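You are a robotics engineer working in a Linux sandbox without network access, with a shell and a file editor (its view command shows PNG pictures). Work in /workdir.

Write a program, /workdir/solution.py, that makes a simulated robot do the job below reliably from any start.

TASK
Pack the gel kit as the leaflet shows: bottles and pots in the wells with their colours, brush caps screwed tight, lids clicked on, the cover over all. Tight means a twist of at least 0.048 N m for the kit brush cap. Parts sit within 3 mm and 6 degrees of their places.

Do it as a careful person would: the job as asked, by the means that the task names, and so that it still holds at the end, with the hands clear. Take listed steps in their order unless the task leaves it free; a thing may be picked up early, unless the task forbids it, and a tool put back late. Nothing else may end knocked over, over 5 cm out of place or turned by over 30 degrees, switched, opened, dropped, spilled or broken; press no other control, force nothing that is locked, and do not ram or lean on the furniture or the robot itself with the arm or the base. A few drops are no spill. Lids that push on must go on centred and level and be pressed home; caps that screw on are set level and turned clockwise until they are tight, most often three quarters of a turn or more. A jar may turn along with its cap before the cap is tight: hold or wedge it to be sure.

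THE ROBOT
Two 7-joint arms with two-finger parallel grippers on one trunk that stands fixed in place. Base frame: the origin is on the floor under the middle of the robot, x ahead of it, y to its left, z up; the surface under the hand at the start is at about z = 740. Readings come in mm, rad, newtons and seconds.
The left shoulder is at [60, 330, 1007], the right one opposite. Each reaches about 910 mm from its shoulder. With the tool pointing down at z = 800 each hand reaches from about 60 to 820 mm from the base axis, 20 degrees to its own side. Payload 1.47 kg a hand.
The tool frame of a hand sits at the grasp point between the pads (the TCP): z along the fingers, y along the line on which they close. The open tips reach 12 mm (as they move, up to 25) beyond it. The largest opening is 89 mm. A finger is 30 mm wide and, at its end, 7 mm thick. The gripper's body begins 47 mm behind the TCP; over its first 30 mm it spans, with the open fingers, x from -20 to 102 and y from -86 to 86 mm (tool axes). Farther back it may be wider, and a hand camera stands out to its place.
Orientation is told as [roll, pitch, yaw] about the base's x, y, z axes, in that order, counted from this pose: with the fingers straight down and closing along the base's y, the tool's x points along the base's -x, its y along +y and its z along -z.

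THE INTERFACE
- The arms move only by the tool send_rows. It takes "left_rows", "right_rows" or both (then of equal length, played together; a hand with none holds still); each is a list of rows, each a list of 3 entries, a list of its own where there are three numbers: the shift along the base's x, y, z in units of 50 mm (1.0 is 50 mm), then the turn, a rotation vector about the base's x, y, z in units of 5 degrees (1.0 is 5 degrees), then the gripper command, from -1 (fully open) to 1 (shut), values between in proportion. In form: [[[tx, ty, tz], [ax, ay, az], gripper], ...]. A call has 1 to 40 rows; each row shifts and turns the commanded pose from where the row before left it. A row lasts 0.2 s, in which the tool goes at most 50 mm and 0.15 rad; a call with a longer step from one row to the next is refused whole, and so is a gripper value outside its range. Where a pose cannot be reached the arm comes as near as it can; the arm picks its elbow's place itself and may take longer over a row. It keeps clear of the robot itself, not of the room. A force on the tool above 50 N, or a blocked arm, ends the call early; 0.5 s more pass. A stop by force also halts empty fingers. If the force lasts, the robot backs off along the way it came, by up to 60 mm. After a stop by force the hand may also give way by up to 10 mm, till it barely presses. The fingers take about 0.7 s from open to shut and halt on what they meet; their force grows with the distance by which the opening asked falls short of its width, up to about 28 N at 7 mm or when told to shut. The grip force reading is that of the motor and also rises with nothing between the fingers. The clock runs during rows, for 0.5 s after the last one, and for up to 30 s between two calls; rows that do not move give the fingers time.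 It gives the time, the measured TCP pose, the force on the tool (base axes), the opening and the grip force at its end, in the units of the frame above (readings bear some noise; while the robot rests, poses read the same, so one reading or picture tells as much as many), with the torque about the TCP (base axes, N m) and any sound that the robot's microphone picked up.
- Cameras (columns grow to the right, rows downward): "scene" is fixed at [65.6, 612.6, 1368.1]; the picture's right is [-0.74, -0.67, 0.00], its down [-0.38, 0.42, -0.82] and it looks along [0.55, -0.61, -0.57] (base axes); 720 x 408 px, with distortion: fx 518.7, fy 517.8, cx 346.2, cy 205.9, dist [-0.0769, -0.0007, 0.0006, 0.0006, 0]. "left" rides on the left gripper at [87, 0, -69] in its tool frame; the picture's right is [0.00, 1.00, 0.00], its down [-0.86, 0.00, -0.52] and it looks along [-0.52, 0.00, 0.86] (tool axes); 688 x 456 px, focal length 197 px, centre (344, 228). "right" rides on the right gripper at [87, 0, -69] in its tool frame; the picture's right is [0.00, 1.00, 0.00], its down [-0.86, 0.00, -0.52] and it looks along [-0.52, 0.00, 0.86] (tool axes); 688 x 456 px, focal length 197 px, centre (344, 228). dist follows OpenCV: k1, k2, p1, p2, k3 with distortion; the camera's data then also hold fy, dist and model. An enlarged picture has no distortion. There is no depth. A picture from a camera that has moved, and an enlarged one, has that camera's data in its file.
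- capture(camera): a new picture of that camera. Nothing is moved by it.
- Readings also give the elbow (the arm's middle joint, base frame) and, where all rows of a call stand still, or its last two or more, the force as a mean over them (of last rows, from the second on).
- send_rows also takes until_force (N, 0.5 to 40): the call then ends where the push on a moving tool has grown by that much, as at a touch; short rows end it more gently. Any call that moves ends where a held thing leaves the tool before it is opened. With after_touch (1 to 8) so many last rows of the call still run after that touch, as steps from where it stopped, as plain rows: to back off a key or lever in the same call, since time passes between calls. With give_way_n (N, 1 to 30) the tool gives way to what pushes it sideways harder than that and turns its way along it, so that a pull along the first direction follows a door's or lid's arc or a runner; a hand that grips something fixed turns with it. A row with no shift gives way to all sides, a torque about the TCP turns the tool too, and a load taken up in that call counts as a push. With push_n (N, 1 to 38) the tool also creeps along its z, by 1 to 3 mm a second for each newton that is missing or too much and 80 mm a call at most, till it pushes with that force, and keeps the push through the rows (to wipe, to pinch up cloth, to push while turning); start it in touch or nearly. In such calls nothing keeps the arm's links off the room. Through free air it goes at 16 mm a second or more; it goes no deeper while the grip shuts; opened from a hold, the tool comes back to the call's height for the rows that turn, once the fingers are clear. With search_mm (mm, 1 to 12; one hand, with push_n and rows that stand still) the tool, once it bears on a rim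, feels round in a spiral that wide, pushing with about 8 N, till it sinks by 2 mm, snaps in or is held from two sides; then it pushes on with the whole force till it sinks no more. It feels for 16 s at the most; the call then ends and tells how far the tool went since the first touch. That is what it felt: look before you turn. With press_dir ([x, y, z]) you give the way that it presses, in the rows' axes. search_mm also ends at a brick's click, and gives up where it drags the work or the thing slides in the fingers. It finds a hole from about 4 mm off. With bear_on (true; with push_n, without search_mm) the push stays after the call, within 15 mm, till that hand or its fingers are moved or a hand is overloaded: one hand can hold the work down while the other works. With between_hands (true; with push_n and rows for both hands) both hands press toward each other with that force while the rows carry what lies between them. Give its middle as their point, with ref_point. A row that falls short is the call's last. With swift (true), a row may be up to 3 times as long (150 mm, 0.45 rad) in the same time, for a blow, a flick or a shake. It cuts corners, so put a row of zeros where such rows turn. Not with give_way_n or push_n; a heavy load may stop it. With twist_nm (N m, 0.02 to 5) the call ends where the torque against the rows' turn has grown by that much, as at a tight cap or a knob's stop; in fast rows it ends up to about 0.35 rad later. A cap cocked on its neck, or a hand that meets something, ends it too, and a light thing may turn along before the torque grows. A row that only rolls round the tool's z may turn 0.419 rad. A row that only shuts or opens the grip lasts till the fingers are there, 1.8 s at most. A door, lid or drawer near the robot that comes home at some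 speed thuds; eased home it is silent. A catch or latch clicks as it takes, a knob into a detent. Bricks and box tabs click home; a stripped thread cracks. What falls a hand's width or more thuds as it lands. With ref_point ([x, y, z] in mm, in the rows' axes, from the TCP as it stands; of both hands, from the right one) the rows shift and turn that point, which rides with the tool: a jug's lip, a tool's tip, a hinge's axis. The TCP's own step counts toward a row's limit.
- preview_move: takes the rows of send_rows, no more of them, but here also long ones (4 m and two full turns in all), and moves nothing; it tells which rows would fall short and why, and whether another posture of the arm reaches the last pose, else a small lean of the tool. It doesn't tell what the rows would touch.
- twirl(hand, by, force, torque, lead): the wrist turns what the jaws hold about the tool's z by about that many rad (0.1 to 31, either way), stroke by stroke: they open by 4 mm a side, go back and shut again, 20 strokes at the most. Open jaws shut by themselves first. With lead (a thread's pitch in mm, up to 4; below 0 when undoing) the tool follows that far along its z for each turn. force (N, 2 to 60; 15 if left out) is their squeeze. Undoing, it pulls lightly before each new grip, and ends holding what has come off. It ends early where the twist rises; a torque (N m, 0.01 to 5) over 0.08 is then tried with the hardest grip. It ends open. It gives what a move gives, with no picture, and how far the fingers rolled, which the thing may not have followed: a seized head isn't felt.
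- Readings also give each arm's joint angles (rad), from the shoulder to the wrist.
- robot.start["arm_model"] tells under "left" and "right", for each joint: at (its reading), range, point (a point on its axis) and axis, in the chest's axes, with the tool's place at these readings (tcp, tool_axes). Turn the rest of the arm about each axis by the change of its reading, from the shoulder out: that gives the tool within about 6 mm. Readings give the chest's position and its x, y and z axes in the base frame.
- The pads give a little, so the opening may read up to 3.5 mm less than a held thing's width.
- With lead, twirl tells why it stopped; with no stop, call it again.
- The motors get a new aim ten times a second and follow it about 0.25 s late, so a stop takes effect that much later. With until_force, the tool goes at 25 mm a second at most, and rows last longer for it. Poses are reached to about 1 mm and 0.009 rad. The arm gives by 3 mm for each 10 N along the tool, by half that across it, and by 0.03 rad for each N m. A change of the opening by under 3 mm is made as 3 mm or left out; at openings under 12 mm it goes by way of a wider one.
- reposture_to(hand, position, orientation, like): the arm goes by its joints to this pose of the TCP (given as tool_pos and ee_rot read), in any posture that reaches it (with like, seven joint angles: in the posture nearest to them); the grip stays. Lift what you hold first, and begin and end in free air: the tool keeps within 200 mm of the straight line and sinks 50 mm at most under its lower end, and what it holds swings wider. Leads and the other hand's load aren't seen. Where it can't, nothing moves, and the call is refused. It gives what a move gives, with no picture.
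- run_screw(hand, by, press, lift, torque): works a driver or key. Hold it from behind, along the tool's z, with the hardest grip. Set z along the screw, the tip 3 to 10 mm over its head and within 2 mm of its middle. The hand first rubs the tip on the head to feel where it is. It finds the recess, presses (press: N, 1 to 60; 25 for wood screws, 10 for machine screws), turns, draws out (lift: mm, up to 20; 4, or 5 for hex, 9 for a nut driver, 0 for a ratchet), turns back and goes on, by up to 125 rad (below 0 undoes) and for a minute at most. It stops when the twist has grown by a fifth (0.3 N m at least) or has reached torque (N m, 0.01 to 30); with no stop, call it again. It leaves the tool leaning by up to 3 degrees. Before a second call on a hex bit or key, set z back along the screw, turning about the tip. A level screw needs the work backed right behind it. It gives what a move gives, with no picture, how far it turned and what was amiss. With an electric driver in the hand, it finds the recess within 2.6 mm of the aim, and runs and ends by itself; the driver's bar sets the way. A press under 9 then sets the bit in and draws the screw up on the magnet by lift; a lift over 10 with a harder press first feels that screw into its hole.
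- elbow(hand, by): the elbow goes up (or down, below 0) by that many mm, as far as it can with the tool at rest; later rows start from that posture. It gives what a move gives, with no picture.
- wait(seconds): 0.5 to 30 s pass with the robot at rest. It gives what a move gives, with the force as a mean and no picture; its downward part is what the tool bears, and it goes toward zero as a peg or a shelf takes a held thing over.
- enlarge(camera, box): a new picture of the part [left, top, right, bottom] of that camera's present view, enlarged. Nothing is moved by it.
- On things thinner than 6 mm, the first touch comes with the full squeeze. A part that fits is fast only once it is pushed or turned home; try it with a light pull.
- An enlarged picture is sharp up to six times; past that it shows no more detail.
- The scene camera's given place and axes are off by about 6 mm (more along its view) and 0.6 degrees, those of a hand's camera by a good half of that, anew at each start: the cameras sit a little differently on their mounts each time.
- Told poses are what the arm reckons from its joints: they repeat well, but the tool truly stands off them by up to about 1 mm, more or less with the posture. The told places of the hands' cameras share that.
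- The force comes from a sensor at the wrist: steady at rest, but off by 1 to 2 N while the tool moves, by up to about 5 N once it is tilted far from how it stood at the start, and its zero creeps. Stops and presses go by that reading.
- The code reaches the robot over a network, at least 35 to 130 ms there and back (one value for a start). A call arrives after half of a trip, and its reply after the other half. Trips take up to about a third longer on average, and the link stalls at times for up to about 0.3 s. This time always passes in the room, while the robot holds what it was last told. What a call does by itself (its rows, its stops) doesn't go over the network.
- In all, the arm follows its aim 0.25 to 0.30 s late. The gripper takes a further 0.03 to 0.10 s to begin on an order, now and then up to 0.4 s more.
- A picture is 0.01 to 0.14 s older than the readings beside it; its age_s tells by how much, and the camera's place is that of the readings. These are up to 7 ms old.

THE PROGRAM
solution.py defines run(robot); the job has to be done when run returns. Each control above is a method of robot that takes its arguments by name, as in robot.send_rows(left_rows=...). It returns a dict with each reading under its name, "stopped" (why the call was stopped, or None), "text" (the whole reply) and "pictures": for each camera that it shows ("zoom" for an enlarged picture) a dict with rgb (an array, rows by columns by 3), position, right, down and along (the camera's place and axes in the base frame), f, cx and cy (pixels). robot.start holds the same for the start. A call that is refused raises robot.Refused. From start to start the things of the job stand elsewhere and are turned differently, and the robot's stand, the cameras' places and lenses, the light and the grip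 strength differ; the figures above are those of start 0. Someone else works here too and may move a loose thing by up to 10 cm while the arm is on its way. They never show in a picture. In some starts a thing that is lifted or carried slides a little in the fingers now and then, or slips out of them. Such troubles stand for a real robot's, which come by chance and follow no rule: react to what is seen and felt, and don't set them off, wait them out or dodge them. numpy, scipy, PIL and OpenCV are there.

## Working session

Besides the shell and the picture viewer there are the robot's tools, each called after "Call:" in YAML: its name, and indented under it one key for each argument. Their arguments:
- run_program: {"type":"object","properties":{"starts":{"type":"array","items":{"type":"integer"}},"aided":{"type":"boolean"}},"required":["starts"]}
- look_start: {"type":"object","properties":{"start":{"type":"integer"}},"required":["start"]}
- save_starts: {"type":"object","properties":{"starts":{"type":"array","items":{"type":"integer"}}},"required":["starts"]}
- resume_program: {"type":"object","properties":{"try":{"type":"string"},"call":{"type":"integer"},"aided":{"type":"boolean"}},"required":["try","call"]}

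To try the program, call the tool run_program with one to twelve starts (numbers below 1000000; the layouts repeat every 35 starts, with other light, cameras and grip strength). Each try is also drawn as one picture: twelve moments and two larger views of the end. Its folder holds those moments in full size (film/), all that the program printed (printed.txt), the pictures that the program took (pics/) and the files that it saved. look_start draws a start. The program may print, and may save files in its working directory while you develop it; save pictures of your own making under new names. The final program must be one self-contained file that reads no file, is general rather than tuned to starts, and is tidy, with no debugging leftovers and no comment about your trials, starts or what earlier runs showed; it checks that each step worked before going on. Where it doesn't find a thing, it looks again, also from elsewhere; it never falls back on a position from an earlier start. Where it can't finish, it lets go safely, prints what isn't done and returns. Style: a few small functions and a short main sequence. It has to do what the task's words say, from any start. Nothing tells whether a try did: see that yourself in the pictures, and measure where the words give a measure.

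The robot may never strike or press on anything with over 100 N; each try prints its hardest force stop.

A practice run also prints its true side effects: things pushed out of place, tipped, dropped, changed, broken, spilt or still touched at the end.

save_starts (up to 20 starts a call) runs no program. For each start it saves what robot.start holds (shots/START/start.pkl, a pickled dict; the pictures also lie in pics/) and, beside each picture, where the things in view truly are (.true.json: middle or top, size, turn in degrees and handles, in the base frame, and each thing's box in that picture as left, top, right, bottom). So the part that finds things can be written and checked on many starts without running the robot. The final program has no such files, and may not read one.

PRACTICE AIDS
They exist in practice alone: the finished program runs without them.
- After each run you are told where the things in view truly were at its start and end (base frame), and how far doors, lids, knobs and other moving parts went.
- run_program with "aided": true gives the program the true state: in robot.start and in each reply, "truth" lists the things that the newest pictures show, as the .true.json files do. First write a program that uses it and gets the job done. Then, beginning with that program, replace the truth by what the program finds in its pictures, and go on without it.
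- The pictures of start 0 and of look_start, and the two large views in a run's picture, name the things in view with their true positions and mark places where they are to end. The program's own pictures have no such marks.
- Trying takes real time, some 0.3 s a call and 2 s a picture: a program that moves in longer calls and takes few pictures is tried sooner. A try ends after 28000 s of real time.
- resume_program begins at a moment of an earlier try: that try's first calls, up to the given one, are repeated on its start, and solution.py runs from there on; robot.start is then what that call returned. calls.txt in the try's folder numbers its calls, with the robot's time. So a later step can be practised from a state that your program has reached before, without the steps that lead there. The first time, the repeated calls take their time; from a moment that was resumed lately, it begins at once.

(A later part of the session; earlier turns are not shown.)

```bash
cd /workdir; cat src/f_find.py src/g_plan.py
```

```text
# ---------------------------------------------------------------- finding things

def find_tray(bench, hand):
    """Looks over the table from several places until the tray shows, and notes its rough pose."""
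    for ahead, aside in product((580, 460, 700), (0, 200, -200)):
        score, place = spot_tray(look(bench, [hand], np.array([ahead, aside, TABLE]), [(-60, 40 * hand.sign, 460)], 260))
        if score > 0.35:
            return bench.move_tray(place)
    raise Setback("the tray is nowhere to be seen")


def find_leaflet(bench, views):
    """The leaflet stands behind the tray and is the one tall thing that the hands have to keep off."""
    guesses = [bench.tray.pose @ pose((220, 0, 0), yaw=yaw) @ LEAFLET.stances[0][0] for yaw in range(-15, 16, 3)]
    place = search(views, bench.leaflet, guesses, 160, 10)[1]
    bench.leaflet.pose = adjust(views, LEAFLET, place, (20, 20, 0, 0, 0, 3), 12)[1]


def calibrate(bench, hand):
    """Learns how the camera sits on its mount, and the tray's exact pose, from three pictures of the tray."""
    tray = bench.tray.pose
    views = [look(bench, [hand], bench.tray.middle, [(x, y, 240)], 100, twist)
             for x, y, twist in ((0, -30, -60), (-70, 30 * hand.sign, 0), (0, 30, 60))]

    def error(values):
        return pose(values[4:7], *values[7:10]) @ np.diag([1, 1, 1 + values[10] / 100, 1])

    def place(view, values):
        return view.told @ inv(view.told @ error(values)) @ tray @ pose(values[:3], yaw=values[3])

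    values, share = refine(views, TRAY, place, (15, 15, 0.5, 3, 5, 5, 5, 0.7, 0.7, 0.7, 0.5), 30)
    if share < 0.6:
        raise Setback("the tray's pictures don't agree")
    bench.move_tray(tray @ pose((*values[:2], 0), yaw=values[3]))
    strip = apply(place(views[1], values), grid([-33], spaced(-85, 85, 5), [TRAY_TOP]))
    hand.white = [np.median(sample(tint, views[1].pixels(strip) / 2)) for tint in views[1].tint()[:2]]
    hand.mount_error = error(values)


def fit(views, thing, guess, reach, solids):
    """Refines the pose of a thing that rests at a known height, which several pictures may see a little off: (merit, pose)."""
    share, place = adjust(views, thing.kind, guess, (3, 3, 0.5 * (len(views) > 1), 0, 0, 8), reach, solids)
    height = place[2, 3] - guess[2, 3]
    return share * search(views, thing, [place], 1, 1, solids)[0] / (1 + (height / 5) ** 4), raised(place, -height)


def turned(thing, yaws):
    centre = pose(thing.middle)
    return [centre @ pose(yaw=yaw) @ inv(centre) @ thing.pose for yaw in yaws]


def refind(views, thing, yaws, reach, step, solids=()):
    """The best fit of the thing where it was last seen or nearby: (merit, pose)."""
    nearby = search(views, thing, turned(thing, yaws), reach, step, solids)[1]
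    return max((fit(views, thing, guess, step + 1, solids) for guess in (thing.pose, nearby)), key=first)


def could_lie(bench, views, place, floor):
    """Whether that place is on the given floor, off the leaflet and in view."""
    off_leaflet = LEAFLET.pieces[0].distance(apply(inv(bench.leaflet.pose), place))
    return (150 < place[0] < 1000 and abs(place[1]) < 700 and bench.floor(place) == floor and off_leaflet > 20
            and any(view.shows(place[None], solids_of(bench.things()))[0] for view in views))


def sightings(bench, views, thing, upset):
    """Every place where the pictures may show such a thing: (merit, thing). An upset one may lie any way up, or in a seat."""
    kind, solids, step = thing.kind, solids_of(bench.things()), max(2.5, thing.kind.size / 20)
    ways = product(enumerate(kind.stances), (TABLE, TABLE + TRAY_TOP)) if upset else [((0, kind.stances[0]), TABLE)]
    for (rank, (stance, span)), floor in ways:
        middle = apply(stance, kind.pieces[0].middle)
        places = (place for place in blobs(views, thing, floor + middle[2]) if could_lie(bench, views, place, floor))
        for place in islice(places, 14 if floor == TABLE else 4):
            near = [view for view in views if view.shows(place[None])[0]]
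            guesses = [pose(place, yaw=yaw) @ pose(-middle) @ stance
                       for yaw in np.arange(0, max(span, 1), np.clip(300 / kind.size, 5, 15))]
            rough = search(near, thing, guesses, max(5 * step, kind.size / 2), step, solids)[1]
            merit, found = fit(near, thing, rough, 1.2 * step, solids)
            yield merit * (0.85 if rank else 1), Thing(kind, thing.colour, found)
    for seat in SEATS if upset else ():
        if seat.kind is kind and seat not in bench.done:
            merit, found = fit(views, thing, bench.tray.pose @ seat.pose, 2, solids)
            yield merit, Thing(kind, thing.colour, found)


def overlap(one, other):
    """Whether two things would stand in each other. One that sits on its mate does so by right."""
    if {one.kind, other.kind} in MATES and abs(one.middle[2] - other.middle[2]) > 7.5:
        return False
    return norm(one.middle - other.middle) < 0.6 * min(one.kind.size, other.kind.size) or any(
        b.kind.pieces[0].distance(apply(inv(b.pose) @ a.pose, a.kind.skin)).min() < -min(0.95 * b.kind.pieces[0].half.min(), 4)
        for a, b in ((one, other), (other, one)))


def missing(bench):
    """How many things of each kind and colour are not known yet."""
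    return Counter([seat.sort for seat in SEATS] + FIXTURES) - Counter(part.sort for part in bench.parts)


def is_free(bench, thing):
    return not any(overlap(thing, part) for part in bench.parts)


def identify(bench, found, least):
    """Adds the best set of sightings that don't overlap to the known parts."""
    for merit, thing in sorted(found, key=first, reverse=True):
        if merit > least and missing(bench)[thing.sort] and is_free(bench, thing):
            bench.parts.append(thing)


def sweep(bench):
    """Pictures of the whole table, from other places each time."""
    views, shift = [], 45 * np.array([np.sin(2 * bench.sweeps), np.sin(5 * bench.sweeps), 0])
    bench.sweeps += 1
    for hand in bench.hands:
        for ahead, aside in ((-150, 110), (20, 110), (190, 110), (190, 370), (20, 370), (-150, 370)):
            target = bench.tray.pose[:3, 3] + [ahead, aside * hand.sign, 0] + shift
            views.append(look(bench, [hand], target, [(0, 0, 420)], 190))
    return views


def first_survey(bench):
    """Finds the things as they were laid out."""
    views = sweep(bench)
    find_leaflet(bench, views)
    overlook_wells(bench, views)
    identify(bench, [found for sort in missing(bench) for found in sightings(bench, views, Thing(*sort), False)], 0.12)
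    if len(bench.parts) < 10:
        raise Setback("most of the kit is missing")
    bench.area = np.sort([part.middle[:2] for part in bench.parts], 0)[[1, -2]].T


def could_lean(bench, kind, where):
    """Whether a thing in that pose is near the table or the tray without standing in either."""
    skin = apply(inv(bench.tray.pose) @ where, kind.skin)
    walled_in = (TRAY.pieces[0].distance(skin) < -3) & np.all([well.distance(skin) > 3 for well in WELLS], 0)
    return -3 < skin[:, 2].min() < TRAY_TOP + 25 and not walled_in.any()


def tumbled(bench, views, thing):
    """Fits of a thing that may lean on something or sit in a well: (merit, thing)."""
    kind, solids = thing.kind, solids_of(bench.things())
    spins = [0] if len(kind.twins) > 8 else range(0, 180 if kind is BOARD else 90, 30)
    rough = [search(views, thing, [pose(thing.middle, 0, tilt, yaw) @ pose(-kind.pieces[0].middle, yaw=spin) for spin in spins],
                    10, 2, solids, np.eye(3)) for tilt, yaw in grid(range(0, 181, 20), range(0, 360, 20))]
    for _, place in sorted((found for found in rough if could_lean(bench, kind, found[1])), key=first)[-15:]:
        guesses = [moved(place, (0, 0, 0), turn) for turn in grid(*[(-8, 0, 8)] * 3)]
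        place = search(views, thing, guesses, 3, 1, solids, np.eye(3))[1]
        share, place = adjust(views, kind, place, (2, 2, 2, 6, 6, 6), 2, solids)
        if could_lean(bench, kind, place):
            yield 0.7 * share * search(views, thing, [place], 1, 1, solids)[0], replace(thing, pose=place)


def hollowness(view, lid):
    """How much darker the lid's upper side is just within the rim than on it."""
    top = pose(lid.middle) @ pose((0, 0, 5.5))
    on_rim, within = (np.log(sample(view.image, view.pixels(apply(top, ring(2 * radius, 2 * radius, radius, 0)))).mean(2) + 4)
                      for radius in (15.3, 12.5))
    return np.mean(on_rim - within)


def overlook_wells(bench, views):
    """The rims of the wells look much like the parts that belong there."""
    for view in views:
        view.overlook([apply(bench.tray.pose, hole) for hole in HOLES])


def inspect(bench, thing):
    """Looks closely from both long sides at a thing that may lie any way up: (merit, thing)."""
    length = thing.pose[:3, thing.kind.pieces[0].half.argmax()]
    frame = pose(yaw=heading(length) if len(thing.kind.twins) < 8 or thing.kind is CAP else 0)
    views = [look(bench, bench.hands, thing.middle, apply(frame, grid((-70, 0, 70), [side], [200])), thing.kind.size + 35)
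             for side in (95, -95)]
    overlook_wells(bench, views)
    return best_sighting(bench, views, thing)


def best_sighting(bench, views, thing):
    """What close pictures tell of the thing's pose: (merit, thing). A lid's outline doesn't tell which side is up."""
    def best(found):
        return max([(0, thing)] + [(merit, other) for merit, other in found
                                   if norm(other.middle - thing.middle) < 30 and is_free(bench, other)], key=first)

    resting = best(sightings(bench, views, thing, True))
    merit, thing = best([resting, *(tumbled(bench, views, resting[1]) if thing.kind.grips and resting[0] < 0.2 else ())])
    if thing.kind is LID and abs(thing.pose[2, 2]) > 0.8:
        if (np.mean([hollowness(view, thing) for view in views]) > 0.1) == (thing.pose[2, 2] > 0):
            thing.pose = thing.pose @ inverted(11)
    return merit, thing


def recover(bench, views, sort, least):
    """Looks closely at the likeliest places of a missing thing, and adds what it finds to the known parts."""
    tried, found = [], []
    for merit, thing in sorted(sightings(bench, views, Thing(*sort), True), key=first, reverse=True):
        if len(tried) < 3 and merit > least / 3 and is_free(bench, thing) and all(norm(thing.middle - at) > 25 for at in tried):
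            tried.append(thing.middle)
            with suppress(Setback):
                merit, thing = inspect(bench, thing)
            found.append((merit, thing))
            identify(bench, found, 0.15)
            if not missing(bench)[sort]:
                return
    identify(bench, found, least)


def survey(bench, seat):
    """Looks over the table again, keeps what is still in place and searches for the rest, above all the seat's part."""
    for least in (0.12, 0.09, 0.06):
        views = sweep(bench)
        bench.move_tray(refind(views, bench.tray, range(-30, 31, 5), 110, 5)[1])
        overlook_wells(bench, views)
        doubted = [part for part in bench.parts if part.seat not in bench.done]
        bench.parts = [part for part in bench.parts if part.seat in bench.done]
        solids = solids_of(bench.things())
        for part in doubted:
            merit, place = fit(views, part, part.pose, 2.5, solids)
            if norm(place - part.pose) < 6:
                identify(bench, [(merit, part)], 0.1)
        for sort in missing(bench):
            recover(bench, views, sort, least)
        if any(part.sort == seat.sort and part.seat not in bench.done for part in bench.parts):
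            return


def confirm(bench, view, thing, reach=12):
    """Makes sure by a close picture that the thing is about where it was thought to be, and notes its exact pose."""
    solids = solids_of(bench.things(thing))
    round_upright = len(thing.kind.twins) > 8 and abs(thing.pose[2, 2]) > 0.99
    merit, place = refind([view], thing, [0] if round_upright else (0, -7, 7), reach, 1.5, solids)
    thing.pose = place
    if merit < 0.1 or thing.kind is CAP and fit([view], thing, turned(thing, [180])[0], 2, solids)[0] > 1.2 * merit:
        raise Setback("a part is not where it was seen")


def label_signs(view, bottle, solids):
    """For each side of the bottle, how much of its colour is missing at the label's height; nan where it can't be seen."""
    def colourfulness(points):
        return norm([np.median(sample(tint, view.pixels(points) / 2)) - white for tint, white in zip(view.tint(), view.white)])

    signs = np.full(4, np.nan)
    for side, turn in enumerate(turns(4)):
        face = bottle.pose @ turn
        towards = apply(inv(face), view.eye) - [-13, 0, 19]
        label, glass = (apply(face, grid([-13], spaced(-7, 7, 1), spaced(low, high, 1))) for low, high in ((16, 22), (5, 10)))
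        if -towards[0] / norm(towards) > 0.2 and view.shows(np.vstack([label, glass]), solids).mean() > 0.8:
            signs[side] = 1 - colourfulness(label) / colourfulness(glass)
    return signs


def find_label(bench, bottle):
    """Looks at the bottle's corners until the label shows or three sides are bare; turns its pose so the label is at -x."""
    signs = np.full(4, np.nan)
    for _ in range(4):
        unknown = np.isnan(signs)
        corners = [side for side in range(4) if unknown[side] or unknown[(side + 1) % 4]]
        eyes = [(bottle.pose @ turns(4)[side])[:3, :3] @ [-85, -85, 200] for side in corners]
        view = look(bench, bench.hands, bottle.middle, eyes, 45)
        confirm(bench, view, bottle)
        signs = np.fmax(signs, label_signs(view, bottle, solids_of(bench.things(bottle))))
        if (signs > 0.4).any() or np.isnan(signs).sum() <= 1:
            bottle.pose, bottle.label_known = bottle.pose @ turns(4)[np.nan_to_num(signs, nan=0.4).argmax()], True
            return


# ---------------------------------------------------------------- planning

PITCHES = (-35, -30, -20, -10, 0, 10, 20, 30, 35, 40, 45, 50, 55, 60)
PAD_SPOTS = grid(np.arange(-14, 15, 2), [0], np.arange(-14, 22))


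@dataclass(eq=False)
class Plan:
    """A way to move a part: the grasp in the part's frame, the part's pose in the shut hand, and where it goes."""
    cost: float
    hand: Hand = None
    part: Thing = None
    grip: Grip = None
    grasp: np.ndarray = None
    hold: np.ndarray = None
    opening: float = 0.0
    seat: Seat = None
    goal: np.ndarray = None


def price(plan):
    return plan.cost


def hover(kind):
    """How far above its place a part is approached from."""
    return 100 if kind is COVER else 55


def pad_cover(grip, where, tool):
    """For each spot of the pads that could lie on the grip's middle, the share of the grip that the pads then cover."""
    zone = grid(*[np.linspace(-1, 1, 9 if half > 3 else 3) if half else [0] for half in grip.half])
    weights = 1 - (zone ** 2).sum(1) / 5
    x, _, z = ((zone * grip.half) @ where[:3, :3].T @ tool[:3, :3]).T
    across, _, deep = PAD_SPOTS.T
    covered = (abs(x + across[:, None]) < 14.5) & (abs(deep[:, None] - z - 18) < 17.5)
    share = covered @ weights / weights.sum() - 0.003 * abs(across) - 0.002 * abs(deep - 10)
    return share * (across * grip.aside >= grip.aside ** 2)


def keeps_off(bench, kind, grip, places, tools):
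    """For each pose and each spot of the pads, whether the fingertips stay clear of what the part stands on."""
    middles, ups = tools[:, :3, 3], tools[:, 2, :3]
    floors = np.maximum(bench.floor(middles), kind.foot(places) + grip.ledge)
    return ups @ (PAD_SPOTS * [-1, 0, 1]).T > (floors + grip.margin + 15 * abs(ups[:, 0]) - middles[:, 2])[:, None]


def proposals(bench, part, goals, choices):
    """Plans that the arms can reach, for goals (seat, pose, cost) and the chosen grips; room is not yet asked for."""
    kind, back = part.kind, inv(part.pose)
    places, extras = (np.array([goal[column] for goal in goals]) for column in (1, 2))
    for grip in [grip for grip in choices if abs(part.pose[2, :3] @ grip.axis) < 0.15]:
        axis, middle = part.pose[:3, :3] @ grip.axis, apply(part.pose, grip.middle)
        for pitch in PITCHES:
            level = tool_pose(middle, pitch, heading(axis) - 90)
            aligned = moved(level, (0, 0, 0), np.degrees(np.cross(level[:3, 1], axis)))
            placed = places @ back @ aligned
            able = np.flatnonzero((placed[:, 2, 2] < -0.3) & (abs(placed[:, 2, 1]) < 0.2))
            merits = (pad_cover(grip, part.pose, aligned) * keeps_off(bench, kind, grip, part.pose[None], aligned[None])
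                      * keeps_off(bench, kind, grip, places[able], placed[able]))
            spots = np.tile(pose(), (len(able), 1, 1))
            spots[:, :3, 3] = PAD_SPOTS[merits.argmax(1)] * [-1, 0, 1] - [0, 0, fingertip(grip.width)]
            costs = extras[able] + grip.cost + np.where(merits.max(1) > 0.15, 3 * (1 - merits.max(1)), np.inf)
            holds = inv(back @ aligned @ spots)
            for hand, skew in product(bench.hands, grip.skews if len(able) else ()):
                grasps = moved(aligned, (0, 0, 0), (0, 0, skew)) @ spots
                totals = costs + abs(skew) / 4 + sum(hand.strain(raised(tools, hover(kind)))
                                                     for tools in (grasps, placed[able] @ spots))
                opening = min(grip.width + grip.spare + 1.1 * abs(skew), WIDE_OPEN)
                yield from (Plan(totals[row], hand, part, grip, back @ grasps[row], holds[row], opening, *goals[able[row]][:2])
                            for row in np.flatnonzero(totals < np.inf))


def released(grip):
    return min(grip.width + 9, WIDE_OPEN)


def leaving(seat, goal, hold):
    """The tool's poses from setting a part down to letting it go."""
    return [goal @ pose((0, 0, -by)) @ inv(hold) for by in spaced(0, seat.drag, 10)]


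def best_plan(bench, part, goals, ignore=None, choices=None):
    """The cheapest plan that has room at both ends; its cost is infinite if there is none."""
    obstacles, best, known = bench.obstacles(part, ignore), Plan(np.inf), {}

    def crowding(tool, opening):
        key = tool.round(1).tobytes(), opening
        if key not in known:
            room = hand_clearance(obstacles, tool, opening)
            known[key] = max(8 - room, 0) / 3 if room > MARGIN else np.inf
        return known[key]

    for plan in sorted(proposals(bench, part, goals, choices or part.kind.grips) if goals else (), key=price):
        if plan.cost >= best.cost:
            break
        plan.cost += crowding(part.pose @ plan.grasp, plan.opening)
        if plan.cost < best.cost:
            plan.cost += max(crowding(tool, released(plan.grip)) for tool in leaving(plan.seat, plan.goal, plan.hold))
            best = min(best, plan, key=price)
    return best


def seat_goals(bench, seats, cost=0):
    return [(seat, bench.tray.pose @ seat.pose @ twin, cost) for seat in seats for twin in seat.kind.twins]


def free_spots(bench, part, count=4):
    """Clear places within the area that the things were laid out in, near the robot, where the part can be set down."""
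    obstacles, size = bench.obstacles(part)[:, :2], norm(part.kind.skin[:, :2], axis=1).max()

    def drawback(spot):
        room = norm(obstacles - spot, axis=1).min() - size
        return norm((spot - [450, 0]) * [1, 0.4]) + 4 * max(75 - room, 0) if room > 30 else np.inf

    chosen, spots = [], grid(*(spaced(low + size, high, 25) for low, high in bench.area))
    for cost, *spot in sorted((drawback(spot), *spot) for spot in spots):
        if cost < np.inf and len(chosen) < count and all(norm(other - spot) > 90 for other in chosen):
            chosen.append(np.array(spot))
    return chosen


def rests(bench, part):
    """Ways to set the part down, as seats; one list for each free spot."""
    stances = [(stance, span) for stance, span in part.kind.stances if part.kind.foot(stance) < 1]
    places = [pose(yaw=yaw) @ pose(apply(stance, part.kind.pieces[0].middle) * [-1, -1, 0]) @ stance
              for stance, span in stances for yaw in range(0, 360 if span else 1, 30)]
    return [[Seat("", part.kind, part.colour, inv(bench.tray.pose) @ pose((*spot, TABLE)) @ place, depth=0,
                  drag=20 if part.kind is LID and abs(place[2, 2]) < 0.5 else 0) for place in places]
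            for spot in free_spots(bench, part)]


def direct_plan(bench, part, seat, ignore=None):
    """The best plan straight to the seat. A leaning part, or a bottle whose label has not been seen, has none."""
    if 0.05 < abs(part.pose[2, 2]) < 0.998 or part.kind is BOTTLE and not part.label_known:
        return Plan(np.inf)
    return best_plan(bench, part, seat_goals(bench, [seat]), ignore)


def detours(bench, part, seat):
    """Goals on free spots, each with the cost of going on from there to the seat in one move or in two."""
    goals = []
    for spot in rests(bench, part):
        there = {rest: replace(part, pose=bench.tray.pose @ rest.pose) for rest in spot}
        onward = {rest: 20 if part.kind is BOTTLE and not part.label_known and rest.pose[2, 2] > 0.9
                  else direct_plan(bench, there[rest], seat, part).cost + 2 for rest in spot}
        near = [goal for rest in spot if onward[rest] < np.inf for goal in seat_goals(bench, [rest], onward[rest])]
        goals += near + [goal for rest in spot if onward[rest] == np.inf
                         for goal in seat_goals(bench, [rest], best_plan(bench, there[rest], near, part).cost + 8)]
    return goals


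def makeshifts(kind):
    """Grips for tight places: by the ends, with the pads' edges and with the fingers barely open."""
    low, high = kind.skin[:, 2].min(), kind.skin[:, 2].max()
    ends = [Grip(np.array([0, 0, side]), high - low, (0, 0, (low + high) / 2), (3, 3, 0), 3, give=7) for side in (1, -1)]
    return [replace(grip, aside=aside, spare=spare, cost=grip.cost + abs(aside) / 4 + (12 - spare) / 3)
            for grip, aside, spare in product(kind.grips + ends, (0, -10, 10), (12, 5))]


def shift_plan(bench, part, ignore=None):
    """The cheapest plan that gets the part to a free spot, any way up."""
    goals = seat_goals(bench, chain(*rests(bench, part)[:2]))
    plan = best_plan(bench, part, goals, ignore)
    return plan if plan.hand else best_plan(bench, part, goals, ignore, makeshifts(part.kind))


def ways_out(bench, part):
    """Plans for a part that is hemmed in: to get it out, or else a loose neighbour that is in the way."""
    yield shift_plan(bench, part)
    loose = [other for other in bench.parts if other is not part and other.kind.grips and not other.seat]
    for other in sorted(loose, key=lambda other: norm(other.middle - part.middle) - other.kind.size)[:3]:
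        if shift_plan(bench, part, other).hand:
            yield shift_plan(bench, other)


def gets_shut_in(bench, part):
    """Whether the parts that go into the tray before this one would keep the hands from it."""
    turn = max(index for index, seat in enumerate(SEATS) if seat.sort == part.sort)
    later = copy(bench)
    later.parts = [seat.filled(bench.tray) for seat in SEATS[:turn]] + [other for other in bench.parts if other.sort in FIXTURES]
    return not best_plan(later, part, seat_goals(bench, chain(*rests(bench, part)[:1]))).hand


def precautions(bench):
    """Plans that bring forward, while the tray is still empty, what could not be reached later."""
    for part in bench.parts if not bench.done else ():
        if part.kind in (CAP, POT, LID, BLOCK) and gets_shut_in(bench, part):
            yield shift_plan(bench, part)


def plan_for(bench, parts, seat):
    """The best plan that takes one of the parts to the seat or, failing that, prepares for it."""
    plans = [Plan(np.inf)] + [direct_plan(bench, part, seat) for part in parts]
    if parts and min(plans, key=price).cost > 14:
        goals = detours(bench, parts[0], seat)
        plans += [best_plan(bench, part, goals) for part in parts]
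    for plan in chain(precautions(bench), [min(plans, key=price)], *(ways_out(bench, part) for part in parts)):
        if plan.hand:
            return plan
    raise Setback("no part for it is in sight and in reach")
```

```bash
cd /workdir; cat src/h_job.py; cat dev/build.sh; ls dev tmp runs
```

```text
# ---------------------------------------------------------------- handling

TIGHT = 0.065
THREAD_PITCH = 2.5
WELL_TWIST = 4.5
NUDGES = [(0, 0), (1, 0), (-1, 0), (0, 1), (0, -1), (2, 0), (-2, 0), (1, 1), (-1, -1), (1, -1), (-1, 1),
          (3, 0), (-3, 0), (0, 2), (0, -2), (4, 0), (-4, 0), (5, 0), (-5, 0), (6, 0), (-6, 0)]
STANDOFF = 7


def pick(bench, plan):
    hand, part, lift = plan.hand, plan.part, hover(plan.part.kind)
    grasp, placed = part.pose @ plan.grasp, plan.goal @ inv(plan.hold)
    travel(bench, hand, raised(grasp, lift), grasp, raised(grasp, 110), raised(placed, 110), placed)
    hand.grip(plan.opening)
    confirm(bench, hand.view(part.middle, part.kind.size + 22), part)
    grasp = part.pose @ plan.grasp
    if hand_clearance(bench.obstacles(part), grasp, plan.opening) < 1:
        raise Setback("there is no room for the fingers")
    hand.go(raised(grasp, lift))
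    if hand.lower(lift, step=4):
        hand.awkward.append(grasp)
        raise Setback("the fingers met something")
    hand.grip(plan.grip.width - 8)
    if not -plan.grip.give < hand.gap - plan.grip.width < 2:
        raise Setback("the fingers did not close on the part")
    hand.load, hand.hold = part, plan.hold
    hand.go(raised(hand.pose, lift))


def check_hold(hand, view):
    """Measures how far the part has slid in the fingers, across the line of sight. The soft block shows squashed."""
    part, tool = hand.load, hand.pose
    squash = tool @ np.diag([1, hand.gap / 24 if part.kind is BLOCK else 1, 1, 1])
    x, _, z = apply(hand.hold, part.kind.pieces[0].middle) - MOUNT[:3, 3]
    axes, expected = (tool @ pose(pitch=heading((z, x))))[:3, :3], squash @ hand.hold
    kept, slid = (adjust([view], part.kind, guess, (1.5, 1, 0.1, 0.3, 0.7, 0.3), 1.2, axes=axes)
                  for guess in (expected, search([view], part, [expected], 7, 0.5, plane=axes.T[:1])[1]))
    by, turn = difference(expected, (slid if slid[0] > kept[0] + 0.12 else kept)[1])
    part.pose = moved(tool @ hand.hold, by, turn)
    hand.hold = inv(tool) @ part.pose
    return abs(by @ axes[:, 0])


def check_tray(bench, view, solids):
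    """Follows small moves of the tray. Gives its pose as this picture has it, height included."""
    share, place = adjust([view], TRAY, bench.tray.pose, (3, 3, 0.7, 0.1, 0.1, 0.7), 4, solids)
    if share < 0.4:
        raise Setback("the tray is not where it was seen")
    bench.move_tray(pose((*place[:2, 3], TABLE), yaw=heading(place[:, 0])))
    return place


def best_twin(bench, hand, seat, grip):
    """The seat's pose, in the tray's frame, that is easiest to reach with the part as it is held."""
    obstacles = bench.obstacles(hand.load)

    def cost(twin):
        tools = leaving(seat, bench.tray.pose @ seat.pose @ twin, hand.hold)
        strain = hand.strain(raised(tools[0], hover(seat.kind)))
        room = min(hand_clearance(obstacles, tool, released(grip)) for tool in tools) if strain < np.inf else 0
        return strain + max(8 - room, 0) / 3 if room > 0.5 else np.inf

    least, twin = min(((cost(twin), twin) for twin in seat.kind.twins), key=first)
    if least == np.inf:
        raise Setback("the part can't be put there as it is held")
    return seat.pose @ twin


def line_up(bench, hand, seat, goal):
    """Brings the held part close above its seat, by pictures that show both."""
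    for _ in range(4):
        view = hand.view((hand.pose @ hand.hold)[:3, 3] if seat.kind is not COVER else hand.pose[:3, 3], 55)
        if check_hold(hand, view) > 2 and seat in CAP_SEATS + LID_SEATS:
            raise Setback("the part has slid in the fingers")
        tray = check_tray(bench, view, solids_of(bench.things(bench.tray))) if seat.depth else bench.tray.pose
        aim = raised(tray @ goal @ inv(hand.hold), seat.depth + STANDOFF)
        by, turn = difference(hand.load.pose, aim @ hand.hold)
        hand.go(aim)
        if norm(by[:2]) < 0.8 and norm(turn) < 1 and abs(by[2]) < 3 or not seat.depth:
            return


def sink(hand, lowest):
    """Lowers the part until it bears firmly, easing it past bevels and walls that rub. Gives the hand's height then."""
    rest = hand.force
    while hand.lower(hand.pose[2, 3] - lowest, step=1.2, force=2):
        for _ in range(7):
            if hand.push(rest, 0.8) > 4:
                return hand.pose[2, 3]
    return -np.inf


def insert(hand, seat):
    """Lowers the part into its seat. Where it stops short, tries to the side, most of all the way it can slide in the fingers."""
    top, seated = hand.pose, hand.pose[2, 3] - seat.depth - STANDOFF
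    sideways = 1.2 * pose(yaw=hand.angles(top)[2])[:3, :2]
    for nudge in NUDGES if seat.depth else NUDGES[:1]:
        if any(nudge):
            hand.go(raised(hand.pose, top[2, 3] - hand.pose[2, 3]), shifted(top, sideways @ nudge))
        if -np.inf < sink(hand, seated - 10) < seated + seat.play:
            return
    hand.go(raised(hand.pose, top[2, 3] - hand.pose[2, 3]))
    raise Setback("the part does not go in")


def topple(hand, drag):
    """Drags a lid's edge over the table until it tilts in the fingers; let go, it falls on its open side."""
    way, hand.load = hand.load.pose[:3, 2] * [-1, -1, 0], None
    hand.follow([hand.pose] + [shifted(hand.pose, way * by - [0, 0, 2]) for by in spaced(0, drag, 2.3)])


def put(bench, hand, seat, grip):
    """Sets the held part into a seat or on a free spot, lets go and checks that it stays there."""
    part, goal = hand.load, best_twin(bench, hand, seat, grip)
    placed = bench.tray.pose @ goal @ inv(hand.hold)
    travel(bench, hand, raised(placed, seat.depth + 18), placed)
    line_up(bench, hand, seat, goal)
    insert(hand, seat)
    if seat.drag:
        topple(hand, seat.drag)
    hand.grip(released(grip))
    part.pose = bench.tray.pose @ goal
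    hand.go(raised(hand.pose, hover(part.kind)))
    if seat.drag:
        raise Setback("the lid was turned over and has to be found again")
    if seat not in CAP_SEATS + LID_SEATS:
        confirm(bench, hand.view(part.middle, part.kind.size + 22), part, 3 if seat.depth else 8)
    if seat.depth and norm(part.pose - bench.tray.pose @ goal) > 4:
        raise Setback("the part does not sit in its place")
    part.seat, bench.screwed[seat] = seat if seat.depth else None, 0


def best_arc(bench, cap, opening):
    """The hand and the clockwise stroke, as tool poses, that turn the cap best."""
    top, obstacles = apply(cap.pose, (0, 0, 41)), bench.obstacles(cap)
    best = np.inf, None, None
    for hand, pitch, half in product(bench.hands, range(0, 31, 5), (90, 60, 40, 25)):
        arc = [tool_pose(top, pitch, hand.bearing(top) + 180 + twist) for twist in spaced(-half, half, 5)[::-1]]
        cost = max(hand.strain(raised(tool, 25)) for tool in arc) + pitch / 5 + 90 / half
        if cost < best[0] and all(hand_clearance(obstacles, tool, opening) > MARGIN for tool in arc[::4]):
            best = cost, hand, arc
    if best[0] == np.inf:
        raise Setback("no hand can turn the cap")
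    return best[1:]


def is_tight(hand, rest):
    """Twists on in small steps and tells whether the cap withstands a tight cap's torque with the hand at rest."""
    for _ in range(6):
        twisted = moved(hand.pose, (0, 0, 0), (0, 0, -3))
        hand.follow([hand.pose, twisted, twisted, twisted])
        if hand.torque[2] - rest > TIGHT:
            return True
    return False


def reach_for(bench, hand, tool, opening):
    """Takes the hand to that pose over the tray, from above and after a last look at the tray."""
    travel(bench, hand, raised(tool, 35), tool)
    hand.grip(opening)
    before = bench.tray.pose
    check_tray(bench, hand.view(tool[:3, 3] - [0, 0, 50], 70), solids_of(bench.things(bench.tray)))
    hand.go(raised(bench.tray.pose @ inv(before) @ tool, 35))
    if hand.lower(35, step=4):
        raise Setback("the fingers met something")


def screw(bench, cap):
    """Turns the cap clockwise, stroke by stroke, and tells whether it got tight. A cocked cap is set on anew."""
    opening = 29
    hand, arc = best_arc(bench, cap, opening)
    reach_for(bench, hand, arc[0], opening)
    start, stroke = hand.pose, [raised(tool, -THREAD_PITCH * 5 * step / 360) for step, tool in enumerate(arc)]
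    tight = False
    for _ in range(1200 // (5 * len(arc))):
        hand.grip(9)
        if not 13 < hand.gap < 19:
            raise Setback("the cap is not between the fingers")
        rest = hand.torque[2]
        stuck = not hand.follow(stroke, twist_nm=TIGHT) and is_tight(hand, rest)
        angle = bench.screwed[cap.seat] + hand.angles(start)[2] - hand.angles(hand.pose)[2]
        tight = stuck and angle > 150
        if tight:
            hand.go(moved(hand.pose, (0, 0, 0), (0, 0, WELL_TWIST)))
            break
        if stuck:
            hand.go(start, raised(start, 6))
            hand.lower(7)
        else:
            bench.screwed[cap.seat] = angle
        hand.grip(opening)
        hand.go(start)
    hand.grip(opening)
    hand.go(raised(hand.pose, 40))
    return tight


def press(bench, lid):
    """Presses on the middle of the lid with the fingertips, and tells whether it snapped home."""
    top, opening = apply(lid.pose, (0, 0, 11)), 14

    def options():
        for hand, pitch, twist in product(bench.hands, range(0, 31, 5), range(-90, 91, 30)):
            tips = tool_pose(top, pitch, hand.bearing(top) + 180 + twist)
            yield hand, raised(tips @ pose((15 * (pitch > 0), 0, -fingertip(opening))), 10), pitch / 3

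    hand, tool = easiest(bench, options(), opening)
    reach_for(bench, hand, tool, opening)
    hand.heard, rest = "", hand.force
    on_neck = hand.lower(13) and tool[2, 3] - hand.pose[2, 3] > 5.5
    for _ in range(30 if on_neck else 0):
        if hand.push(rest, 2) > 44 or "snap" in hand.heard:
            break
    hand.go(raised(tool, 40))
    return "snap" in hand.heard


# ---------------------------------------------------------------- the job

def deliver(bench, seat):
    """Takes the handiest fitting part to the seat, or to a free spot if it needs another grasp."""
    parts = [part for part in bench.parts if part.sort == seat.sort and not part.seat]
    if seat.kind is BOTTLE and parts and parts[0].pose[2, 2] > 0.9 and not parts[0].label_known:
        find_label(bench, parts[0])
    carry(bench, plan_for(bench, parts, seat))


def carry(bench, plan):
    """Carries out a plan. If that fails, the part is set down, or else counts as lost."""
    try:
        pick(bench, plan)
        put(bench, plan.hand, plan.seat, plan.grip)
    except Setback as setback:
        if not set_down(bench, plan):
            bench.parts.remove(plan.part)
            raise
        print(f"Set down to be taken anew: {setback}")


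def set_down(bench, plan):
    """Sets a part that is still held on a free spot of the table; tells whether it stands there."""
    for rest in chain(*rests(bench, plan.part)):
        if plan.hand.load:
            with suppress(Setback):
                put(bench, plan.hand, rest, plan.grip)
                return True
    return False


def clear_hands(bench):
    """Lets go of everything, with a held part resting on what is below it, and parks the hands."""
    for hand in bench.hands:
        with suppress(Setback):
            if hand.load:
                hand.lower(hand.pose[2, 3] - TABLE, step=3)
        if hand.gap < WIDE_OPEN - 10:
            hand.grip(hand.gap + 8)
        hand.load = None
        with suppress(Setback):
            park(bench, hand)


def get_ready(bench):
    """Finds the tray, calibrates both cameras on it and finds the parts."""
    for hand in bench.hands:
        hand.unwind()
        park(bench, hand)
    for _ in range(4):
        try:
            for hand in bench.hands:
                find_tray(bench, hand)
                calibrate(bench, hand)
            return first_survey(bench)
        except Setback as setback:
            print(f"Looking again: {setback}")
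    raise Setback("the table can't be made out")


def fasten(bench, part):
    """Screws a cap tight or clicks a lid on. One that does not take counts as lying loose on top, to be set on anew."""
    if part.kind in (CAP, LID) and not (screw if part.kind is CAP else press)(bench, part):
        part.seat, part.pose = None, raised(part.pose, 4)
    return bool(part.seat)


def pack(bench, seat):
    """Fills the seat and fastens its part. After a setback it looks over the table anew and tries again."""
    unsure = bool(set(missing(bench)) - set(FIXTURES)) and not bench.done
    for _ in range(20):
        try:
            if unsure:
                clear_hands(bench)
                survey(bench, seat)
            unsure, seated = False, [part for part in bench.parts if part.seat is seat]
            if not seated:
                deliver(bench, seat)
            elif fasten(bench, seated[0]):
                return bench.done.append(seat)
        except Setback as setback:
            print(f"{seat.name}: {setback}")
            unsure = True
    raise Setback("too many setbacks")


def run(robot):
    bench = Bench(robot)
    try:
        get_ready(bench)
        for seat in SEATS:
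            pack(bench, seat)
    except (Setback, robot.Refused) as reason:
        print(f"Gave up: {reason}")
    clear_hands(bench)
    undone = [seat.name for seat in SEATS if seat not in bench.done]
    print("Not done: " + ", ".join(undone) if undone else "The kit is packed.")
#!/bin/bash
# build.sh [final | extra.py]
cd /workdir
if [ "$1" = final ]; then cat src/*.py > solution.py; else cat src/*.py dev/hook.py $1 > solution.py; fi
python -m py_compile solution.py && wc -l solution.py
dev:
build.sh
collect.py
drop.py
drop2.py
e1.py
e2.py
e3.py
ed.py
hook.py
ins.py
lg.sh
lib0.py
load.py
mc.py
mont.py
mshots.py
pl.py
sb.sh
sv.py
tr.py
vis0.py

runs:
003_start0
004_start0
005_start0
006_start0
007_start0
008_start0
009_start10
009_start17
009_start31
009_start8
010_start12
010_start13
010_start16
010_start20
010_start23
010_start28
010_start3
010_start33
010_start4
010_start6
010_start7
010_start9
011_start3
012_start0
012_start10
013_start0
013_start10
013_start17
014_start0
015_start0
015_start8
016_start0
016_start1
016_start10
016_start11
016_start2
016_start3
016_start4
016_start5
016_start6
016_start7
016_start8
016_start9
017_start0
017_start1
018_start0
018_start1
019_start7
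020_start7
021_start7
022_start11
022_start3
023_start4
023_start5
023_start6
023_start7
024_start12
024_start2
024_start8
024_start9
025_start13
025_start2
026_start14
026_start2
027_start14
027_start15
028_start16
028_start18
029_start18
029_start19
029_start20
029_start21
029_start22
029_start23

tmp:
a.png
b.png
c1.py
c2.py
c3.py
cal0.pkl
cal1.pkl
d1.py
d2.py
d3.py
e1.py
e10.py
e11.py
e12.py
e2.py
e3.py
e4.py
e5.py
e6.py
e7.py
e8.py
e9.py
g1.py
g2.py
h1.py
h2.py
h3.py
h4.py
h5.pkl
h5.py
h6.py
hold.pkl
i1.py
l1.py
l2.py
lab.py
lay.py
lay2.py
layouts.pkl
lids.pkl
m0.png
m1.png
m1.py
m1.txt
m2.txt
mc0.txt
mc1.txt
o0.png
o1.png
o1.py
o1.txt
o2.png
o2.txt
ortho.py
p1.py
p2.py
p3.py
p4.py
prof.py
s1.py
s2.py
s3.py
sh.py
src_018
src_023
t1.py
t2.py
t3.py
t4.py
t5.py
t6.py
tf.py
tray0.pkl
v1.py
vis1.py
x1.py
x2.py
x20.py
x21.py
x22.py
x23.py
x3.py
x4.py
```

```bash
cd /workdir; cat dev/hook.py dev/ed.py dev/lg.sh; cat tmp/c1.py; cat dev/sv.py | head -60
```

```text
# ================================================================ development logging (not in the final program)
import pickle as _pickle, time as _time, traceback as _tb
_KN={globals()[n]:n.lower() for n in 'BOTTLE CAP POT LID BLOCK BOARD COVER RACK REST LEAFLET TRAY'.split()}
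class _D: log=None; n=0; truth=None; views={}; events=[]; quiet=0; clock=0; bench=None; peak=0
def _f(v,n=1): return '('+' '.join('%.*f'%(n,x) for x in np.ravel(v))+')'
def _L(*a): print(*a,file=_D.log,flush=True)
def _P(T):
    tilt=np.degrees(np.arccos(np.clip(T[2,2],-1,1)))
    return _f(T[:3,3])+' y%.1f t%.1f'%(heading(T[:,2]) if 45<tilt<135 else heading(T[:,0]),tilt)
def _N(t): return t.colour+' '+_KN[t.kind]
def _T(t):
    if not _D.truth: return ''
    mid=apply(t.pose,(t.kind.skin.min(0)+t.kind.skin.max(0))/2)
    k=min(_D.truth,key=lambda k:norm(mid-k['centre'])); e=mid-k['centre']
    return ' | truth %s err %s yaw %s tilt %s'%(k['name'],_f(e),k['yaw'],k['tilt']) if norm(e)<25 else ' | no truth near'
_KNOWN=('tool_pos','ee_rot','_force','mean force','_torque','finger_gap','joint angles','_elbow','chest ','clock','joints allow','truth','picture')
class _Robot:
    def __init__(s,r): s.r=r; s.start=r.start; s.Refused=r.Refused
    def __getattr__(s,name):
        def call(**k):
            _D.n+=1
            try: r=getattr(s.r,name)(**k)
            except s.r.Refused as e: _L('  #%d %s REFUSED %s'%(_D.n,name,e)); raise
            _D.clock=r.get('clock',_D.clock)
            if name in('enlarge','capture'): _D.truth=r.get('truth'); return r
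            ex=[l.split('; the commanded pose now')[0].replace('the force on the tool changed by as much as was asked','touch')[:330] for l in r['text'].split('\n') if l and not any(x in l.split(':')[0] for x in _KNOWN)]
            side='left' if 'left_rows' in k or k.get('hand')=='left' else 'right'
            if name=='preview_move':
                if 'fall short' in r['text']: _L('  #%d preview'%_D.n,side,r['text'][:300])
                return r
            _L('  #%d t%.0f %s %s%s'%(_D.n,_D.clock,side[0],name if name!='send_rows' else len(k[side+'_rows']),''.join(' '+x[0] for x in k if x in('until_force','twist_nm'))),_f(r[side+'_tool_pos']),_f(np.degrees(r[side+'_ee_rot'])),'F',_f(r[side+'_force']),'T',_f(r[side+'_torque'],3),'gap',r[side+'_finger_gap'],'q',_f(np.degrees(r[side+'_joint angles'][4:]),0),*ex)
            return r
        return call
def _wrap(name,before=None,after=None,quiet=False):
    f=globals()[name]
    def g(*a,**k):
        if before and not _D.quiet: _L(name,before(*a,**k))
        _D.quiet+=quiet; t=_time.time()
        try: r=f(*a,**k)
        except Setback as e:
            _L('!! %s: %s'%(name,e)); raise
        finally: _D.quiet-=quiet
        if after and not _D.quiet: _L(name,after(r,*a,**k),*(['%.1fs'%(_time.time()-t)] if quiet else []))
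        return r
    globals()[name]=g
_view=Hand.view
def _v(self,target,half):
    v=_view(self,target,half); v.id=_D.n
    _D.views[v.id]=dict(side=self.side,mount=self.mount_error,white=self.white,tool=self.pose,gap=self.gap,truth=_D.truth,things=[(_KN[t.kind],t.colour,t.pose,t.seat and t.seat.name) for t in _D.bench.things()],load=self.load and _KN[self.load.kind],hold=self.hold)
    _L('  #%d view'%v.id,self.side[0],_f(self.pose[:3,3],2),_f(self.angles(self.pose)),'bend %.2f slack %.0f'%(self.bend(self.pose),self.slack(self.pose))); return v
Hand.view=_v
_bi=Bench.__init__
def _b(self,robot): _bi(self,robot); _D.bench=self
Bench.__init__=_b
def _ev(tag,views,kind,guess,result,score):
    _D.events.append(dict(tag=tag,views=[v.id for v in views],kind=_KN[kind],guess=guess,pose=result,score=score))
    return '%s %.2f moved %s %s'%(_KN[kind],score,_f(difference(guess,result)[0],2),_f(difference(guess,result)[1]))
_wrap('adjust',after=lambda r,views,kind,guess,spread,*a,**k:('~' if spread[4]>=3 else '')+_ev('adjust',views,kind,guess,r[1],r[0]))
_wrap('refind',after=lambda r,views,thing,*a:_ev('settle',views,thing.kind,thing.pose,r[1],r[0]),quiet=True)
_wrap('spot_tray',after=lambda r,v:'%.2f %s'%(r[0],_P(r[1])))
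_wrap('calibrate',after=lambda r,b,h:'%s %s %s white %s tray %s'%(h.side,_f(h.mount_error[:3,3]),_f(difference(np.eye(4),h.mount_error)[1],2),_f(h.white,2),_P(b.tray.pose)))
_wrap('find_leaflet',after=lambda r,b,v:_P(b.leaflet.pose),quiet=True)
def _swept(r,b): _D.swept=[v.id for v in r]; return ''
_wrap('sweep',after=_swept)
_sg=sightings
def sightings(*a):
    _D.quiet+=1
    try: return list(_sg(*a))
    finally: _D.quiet-=1
_M={}
_idf=identify
def identify(b,found,least):
    _M.update({t:x for x,t in found}); return _idf(b,found,least)
def _ident(r,b,*a):
    _D.events.append(dict(tag='identify',views=_D.swept,done=[s.name for s in b.done],things=[(_KN[t.kind],t.colour,t.pose,t.seat and t.seat.name) for t in b.things()]))
    _D.truth=[t for i in _D.swept for t in _D.views[i]['truth'] or []]
    return 'missing '+str([c+' '+_KN[k] for k,c in missing(b)])+''.join('\n    %.2f %s %s%s%s'%(_M[t],_N(t),_P(t.pose),_T(t),' SEATED' if t.seat else '') for t in b.parts if t.seat not in b.done)
_wrap('first_survey',after=_ident); _wrap('survey',after=_ident)
_wrap('fit',quiet=True)
def _insp(r,b,t):
    ids=sorted(_D.views)[-2:]; _D.truth=[x for i in ids for x in _D.views[i]['truth'] or []]
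    _D.events.append(dict(tag='settle',views=ids,kind=_KN[t.kind],colour=t.colour,guess=t.pose,pose=r[1].pose,score=r[0],inspect=True))
    return '%s %s from %s: %.2f %s%s'%(ids,_N(t),_P(t.pose),r[0],_P(r[1].pose),_T(r[1]))
_wrap('inspect',after=_insp)
_wrap('confirm',after=lambda r,b,v,t,*a:_N(t)+' '+_P(t.pose)+_T(t))
_wrap('label_signs',after=lambda r,*a:_f(r,2))
_wrap('find_label',after=lambda r,b,t:_N(t)+' '+_P(t.pose)+_T(t))
def _plan(p,b,parts,seat):
    part=p.part
    g=part.pose@p.grasp
    return '%s %.1f %s grasp %s %s open %.0f hold %s -> %s'%(_N(part),p.cost,p.hand.side,_f(g[:3,3]),_f(p.hand.angles(g),0),p.opening,_f(p.hold[:3,3]),p.seat.name or 'spot '+_P(b.tray.pose@p.seat.pose))
_wrap('plan_for',after=_plan,quiet=True)
def _hold(r,h,v):
    return ('SLID ' if r>2 else '')+_f(h.hold[:3,3],2)+' at '+_P(h.load.pose)+_T(h.load)
_wrap('check_hold',after=_hold)
_wrap('check_tray',after=lambda r,*a:_P(r))
_wrap('deliver',before=lambda b,s:'==== '+s.name+' t%.0f call %d'%(_D.clock,_D.n))
for _n in 'pick put insert screw press survey set_down'.split(): _wrap(_n,before=lambda *a,**k:'')
_sk=sink
def sink(h,low):
    n=_D.n; z=_sk(h,low); _L('sink gap %.1f calls %d'%(z-low-10,_D.n-n)); return z
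_wrap('fasten',after=lambda r,b,t:_N(t)+' '+str(r))
_wrap('travel'); _wrap('look')
_run=run
def run(robot):
    _D.log=open('log.txt','w'); t=_time.time(); c=_time.process_time()
    try: globals().get('_main',_run)(_Robot(robot))
    except Exception: _L(_tb.format_exc()); print(_tb.format_exc()[-700:])
    finally: _pickle.dump(dict(views=_D.views,events=_D.events),open('trace.pkl','wb'))
    print('clock %.0f wall %.0f cpu %.0f calls %d'%(_D.clock,_time.time()-t,_time.process_time()-c,_D.n))
def sub(f,a,b,n=1):
    import glob
    p=glob.glob(f'/workdir/src/{f}*.py')[0] if len(f)==1 else '/workdir/'+f
    s=open(p).read(); assert s.count(a)>=1,(f,a); assert n!=1 or s.count(a)==1,('many',f,a); open(p,'w').write(s.replace(a,b))
def func(f,name,new):
    import glob,re
    p=glob.glob(f'/workdir/src/{f}*.py')[0]; s=open(p).read()
    m=re.search(r'^( *)def %s\('%name,s,re.M); assert m,name; ind=m.group(1)
    e=re.search(r'\n\n+(?= {0,%d}\S)'%len(ind),s[m.start():]); end=m.start()+e.start() if e else len(s.rstrip('\n'))
    t=s[:m.start()]+new.strip('\n')+s[end:] if new.strip() else s[:m.start()].rstrip('\n')+s[end:]
    open(p,'w').write(t)
#!/bin/bash
# lg.sh RUN pattern nlines [occurrence]
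f=$(ls -d /workdir/runs/$1)/log.txt; n=$(grep -n "$2" $f | sed -n ${4:-1}p | cut -d: -f1)
tail -n +$n $f | grep -v "^adjust \|^    \|^refind" | head -$3 | sed 's/ T ([^)]*)//; s/stopped in row//; s/ (left hand)//; s/ (right hand)//; s/| truth [a-z ]* err/| err/' | cut -c1-${W:-165}
exec(open('/workdir/dev/pl.py').read())
def err(values): return pose(values[4:7], *values[7:10]) @ np.diag([1, 1, 1 + values[10] / 100, 1])
def calib(views,tray,sp,pv,ids=None):
    def place(view,values):
        k=11+3*views.index(view)
        return view.told@inv(shifted(view.told,values[k:k+3] if pv else (0,0,0))@err(values))@tray@pose(values[:3],yaw=values[3])
    v,share=refine(views,TRAY,place,(15,15,.5,3)+sp+(pv,)*(3*len(views) if pv else 0),30)
    return err(v),v,share
S={'cur':((5,5,5,.7,.7,.7,.5),0,0),'tight':((3,3,5,.25,.25,.25,.5),0,0),'pv.5':((3,3,5,.3,.3,.3,.5),.5,0),'pv.5+sw':((3,3,5,.3,.3,.3,.5),.5,1),'pv1+sw':((3,3,5,.3,.3,.3,1),1,1)}
E={k:[] for k in S}; Y={k:[] for k in S}
for name in sys.argv[1:]:
    r=Run(name); ids=sorted(r.meta); first_id=[e for e in r.events if e['tag']=='identify'][0]; sw=first_id['views']; tray=first_id['things'][0][2]; tray=pose(tray[:3,3])
    for side in('left','right'):
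        cal=[i for i in ids if i<min(sw) and r.meta[i]['side']==side][-3:]; mounts={}
        def raw(i,m=np.eye(4)):
            old=r.meta[i]['mount']; r.meta[i]['mount']=m; v=r.view(i); r.meta[i]['mount']=old; return v
        vs=[raw(i) for i in cal]; extra=[raw(i) for i in sw if r.meta[i]['side']==side]; extra=[v for v in extra if v.shows(apply(tray,TRAY_EDGES[0])).mean()>.8]
        line=''
        for k,(sp,pv,use) in S.items():
            mounts[k],v,sh=calib(vs+extra*use,tray,sp,pv); Y[k].append(v[3]); line+=' | %s %s y%.1f f%.1f'%(k,v[4:7].round(0),v[3],v[10])
        print(name,side,len(extra),line,flush=True)
        ev=[e for e in r.events if e['tag']=='settle' and len(e['views'])==1 and r.meta[e['views'][0]]['side']==side and e['kind'] in('bottle','cap','pot','block','lid') and e['score']>.15 and e['pose'][2,3]<770 and abs(NK[e['kind']].foot(e['pose'])-740)<1][:14]
        for e in ev:
            i=e['views'][0]; T=r.meta[i]['truth'] or []
            if not T: continue
            t=Thing(NK[e['kind']],'white',e['pose']); tr=min(T,key=lambda x:norm(centre(t)-x['centre']))
            if norm(centre(t)-tr['centre'])>6: continue
            for k in S:
                t.pose=adjust([raw(i,mounts[k])],t.kind,e['pose'],(3,3,0,0,0,8),3)[1]; E[k].append((e['kind']=='cap',norm((centre(t)-tr['centre'])[:2])))
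for k in S:
    a=np.array(E[k]); print(k,'n',len(a),'rms %.2f p95 %.2f max %.2f'%(np.sqrt((a[:,1]**2).mean()),np.percentile(a[:,1],95),a[:,1].max()),'caps %.2f'%np.sqrt((a[a[:,0]==1,1]**2).mean()),'yaw rms %.2f'%np.sqrt(np.mean(np.square(Y[k]))))
# offline first survey: sv.py RUN...
exec(open('/workdir/dev/pl.py').read())
TN={'bottle':'kit bottle','cap':'brush cap','pot':'glitter pot','lid':'pot lid','block':'buffing','board':'emery','cover':'cover'}
def centre(t): return apply(t.pose,(t.kind.skin.min(0)+t.kind.skin.max(0))/2)
def true_err(t,truth):
    c=[x for x in truth if TN.get(KN[t.kind],'?') in x['name'] and (t.kind not in(BOTTLE,POT) or t.colour in x['name'])]
    return min([norm(centre(t)-x['centre']) for x in c],default=99)
if sys.argv[0].endswith('sv.py'):
  for name in sys.argv[1:]:
    r=Run(name); e=[e for e in r.events if e['tag']=='identify'][0]; b=build(name); b.parts=[]; t0=time.time()
    views=[r.view(i) for i in e['views']]; truth=[t for i in e['views'] for t in r.meta[i]['truth'] or []]
    found=[f for sort in missing(b) for f in sightings(b,views,Thing(*sort),False)]
    identify(b,found,0.05); M={t:m for m,t in found}; out=[]
    for sort in Counter((p.kind,p.colour) for p in b.parts):
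        ps=[p for p in b.parts if (p.kind,p.colour)==sort]; false=max([m for m,t in found if (t.kind,t.colour)==sort and is_free(b,t)],default=0)
        out.append('%s%s %s/%.0f'%(sort[1][:3] if sort[0] in(BOTTLE,POT) else '',KN[sort[0]][:3],','.join('%.0f%s'%(100*M[p],'' if true_err(p,truth)<5 or p.kind in(LID,RACK,REST) else '!') for p in ps),100*false))
    print(name,'%.0fs'%(time.time()-t0),*sorted(out,key=lambda s:s.split()[0][-3:]),'MISSING' if missing(b) else '',sep=' | ',flush=True)
```

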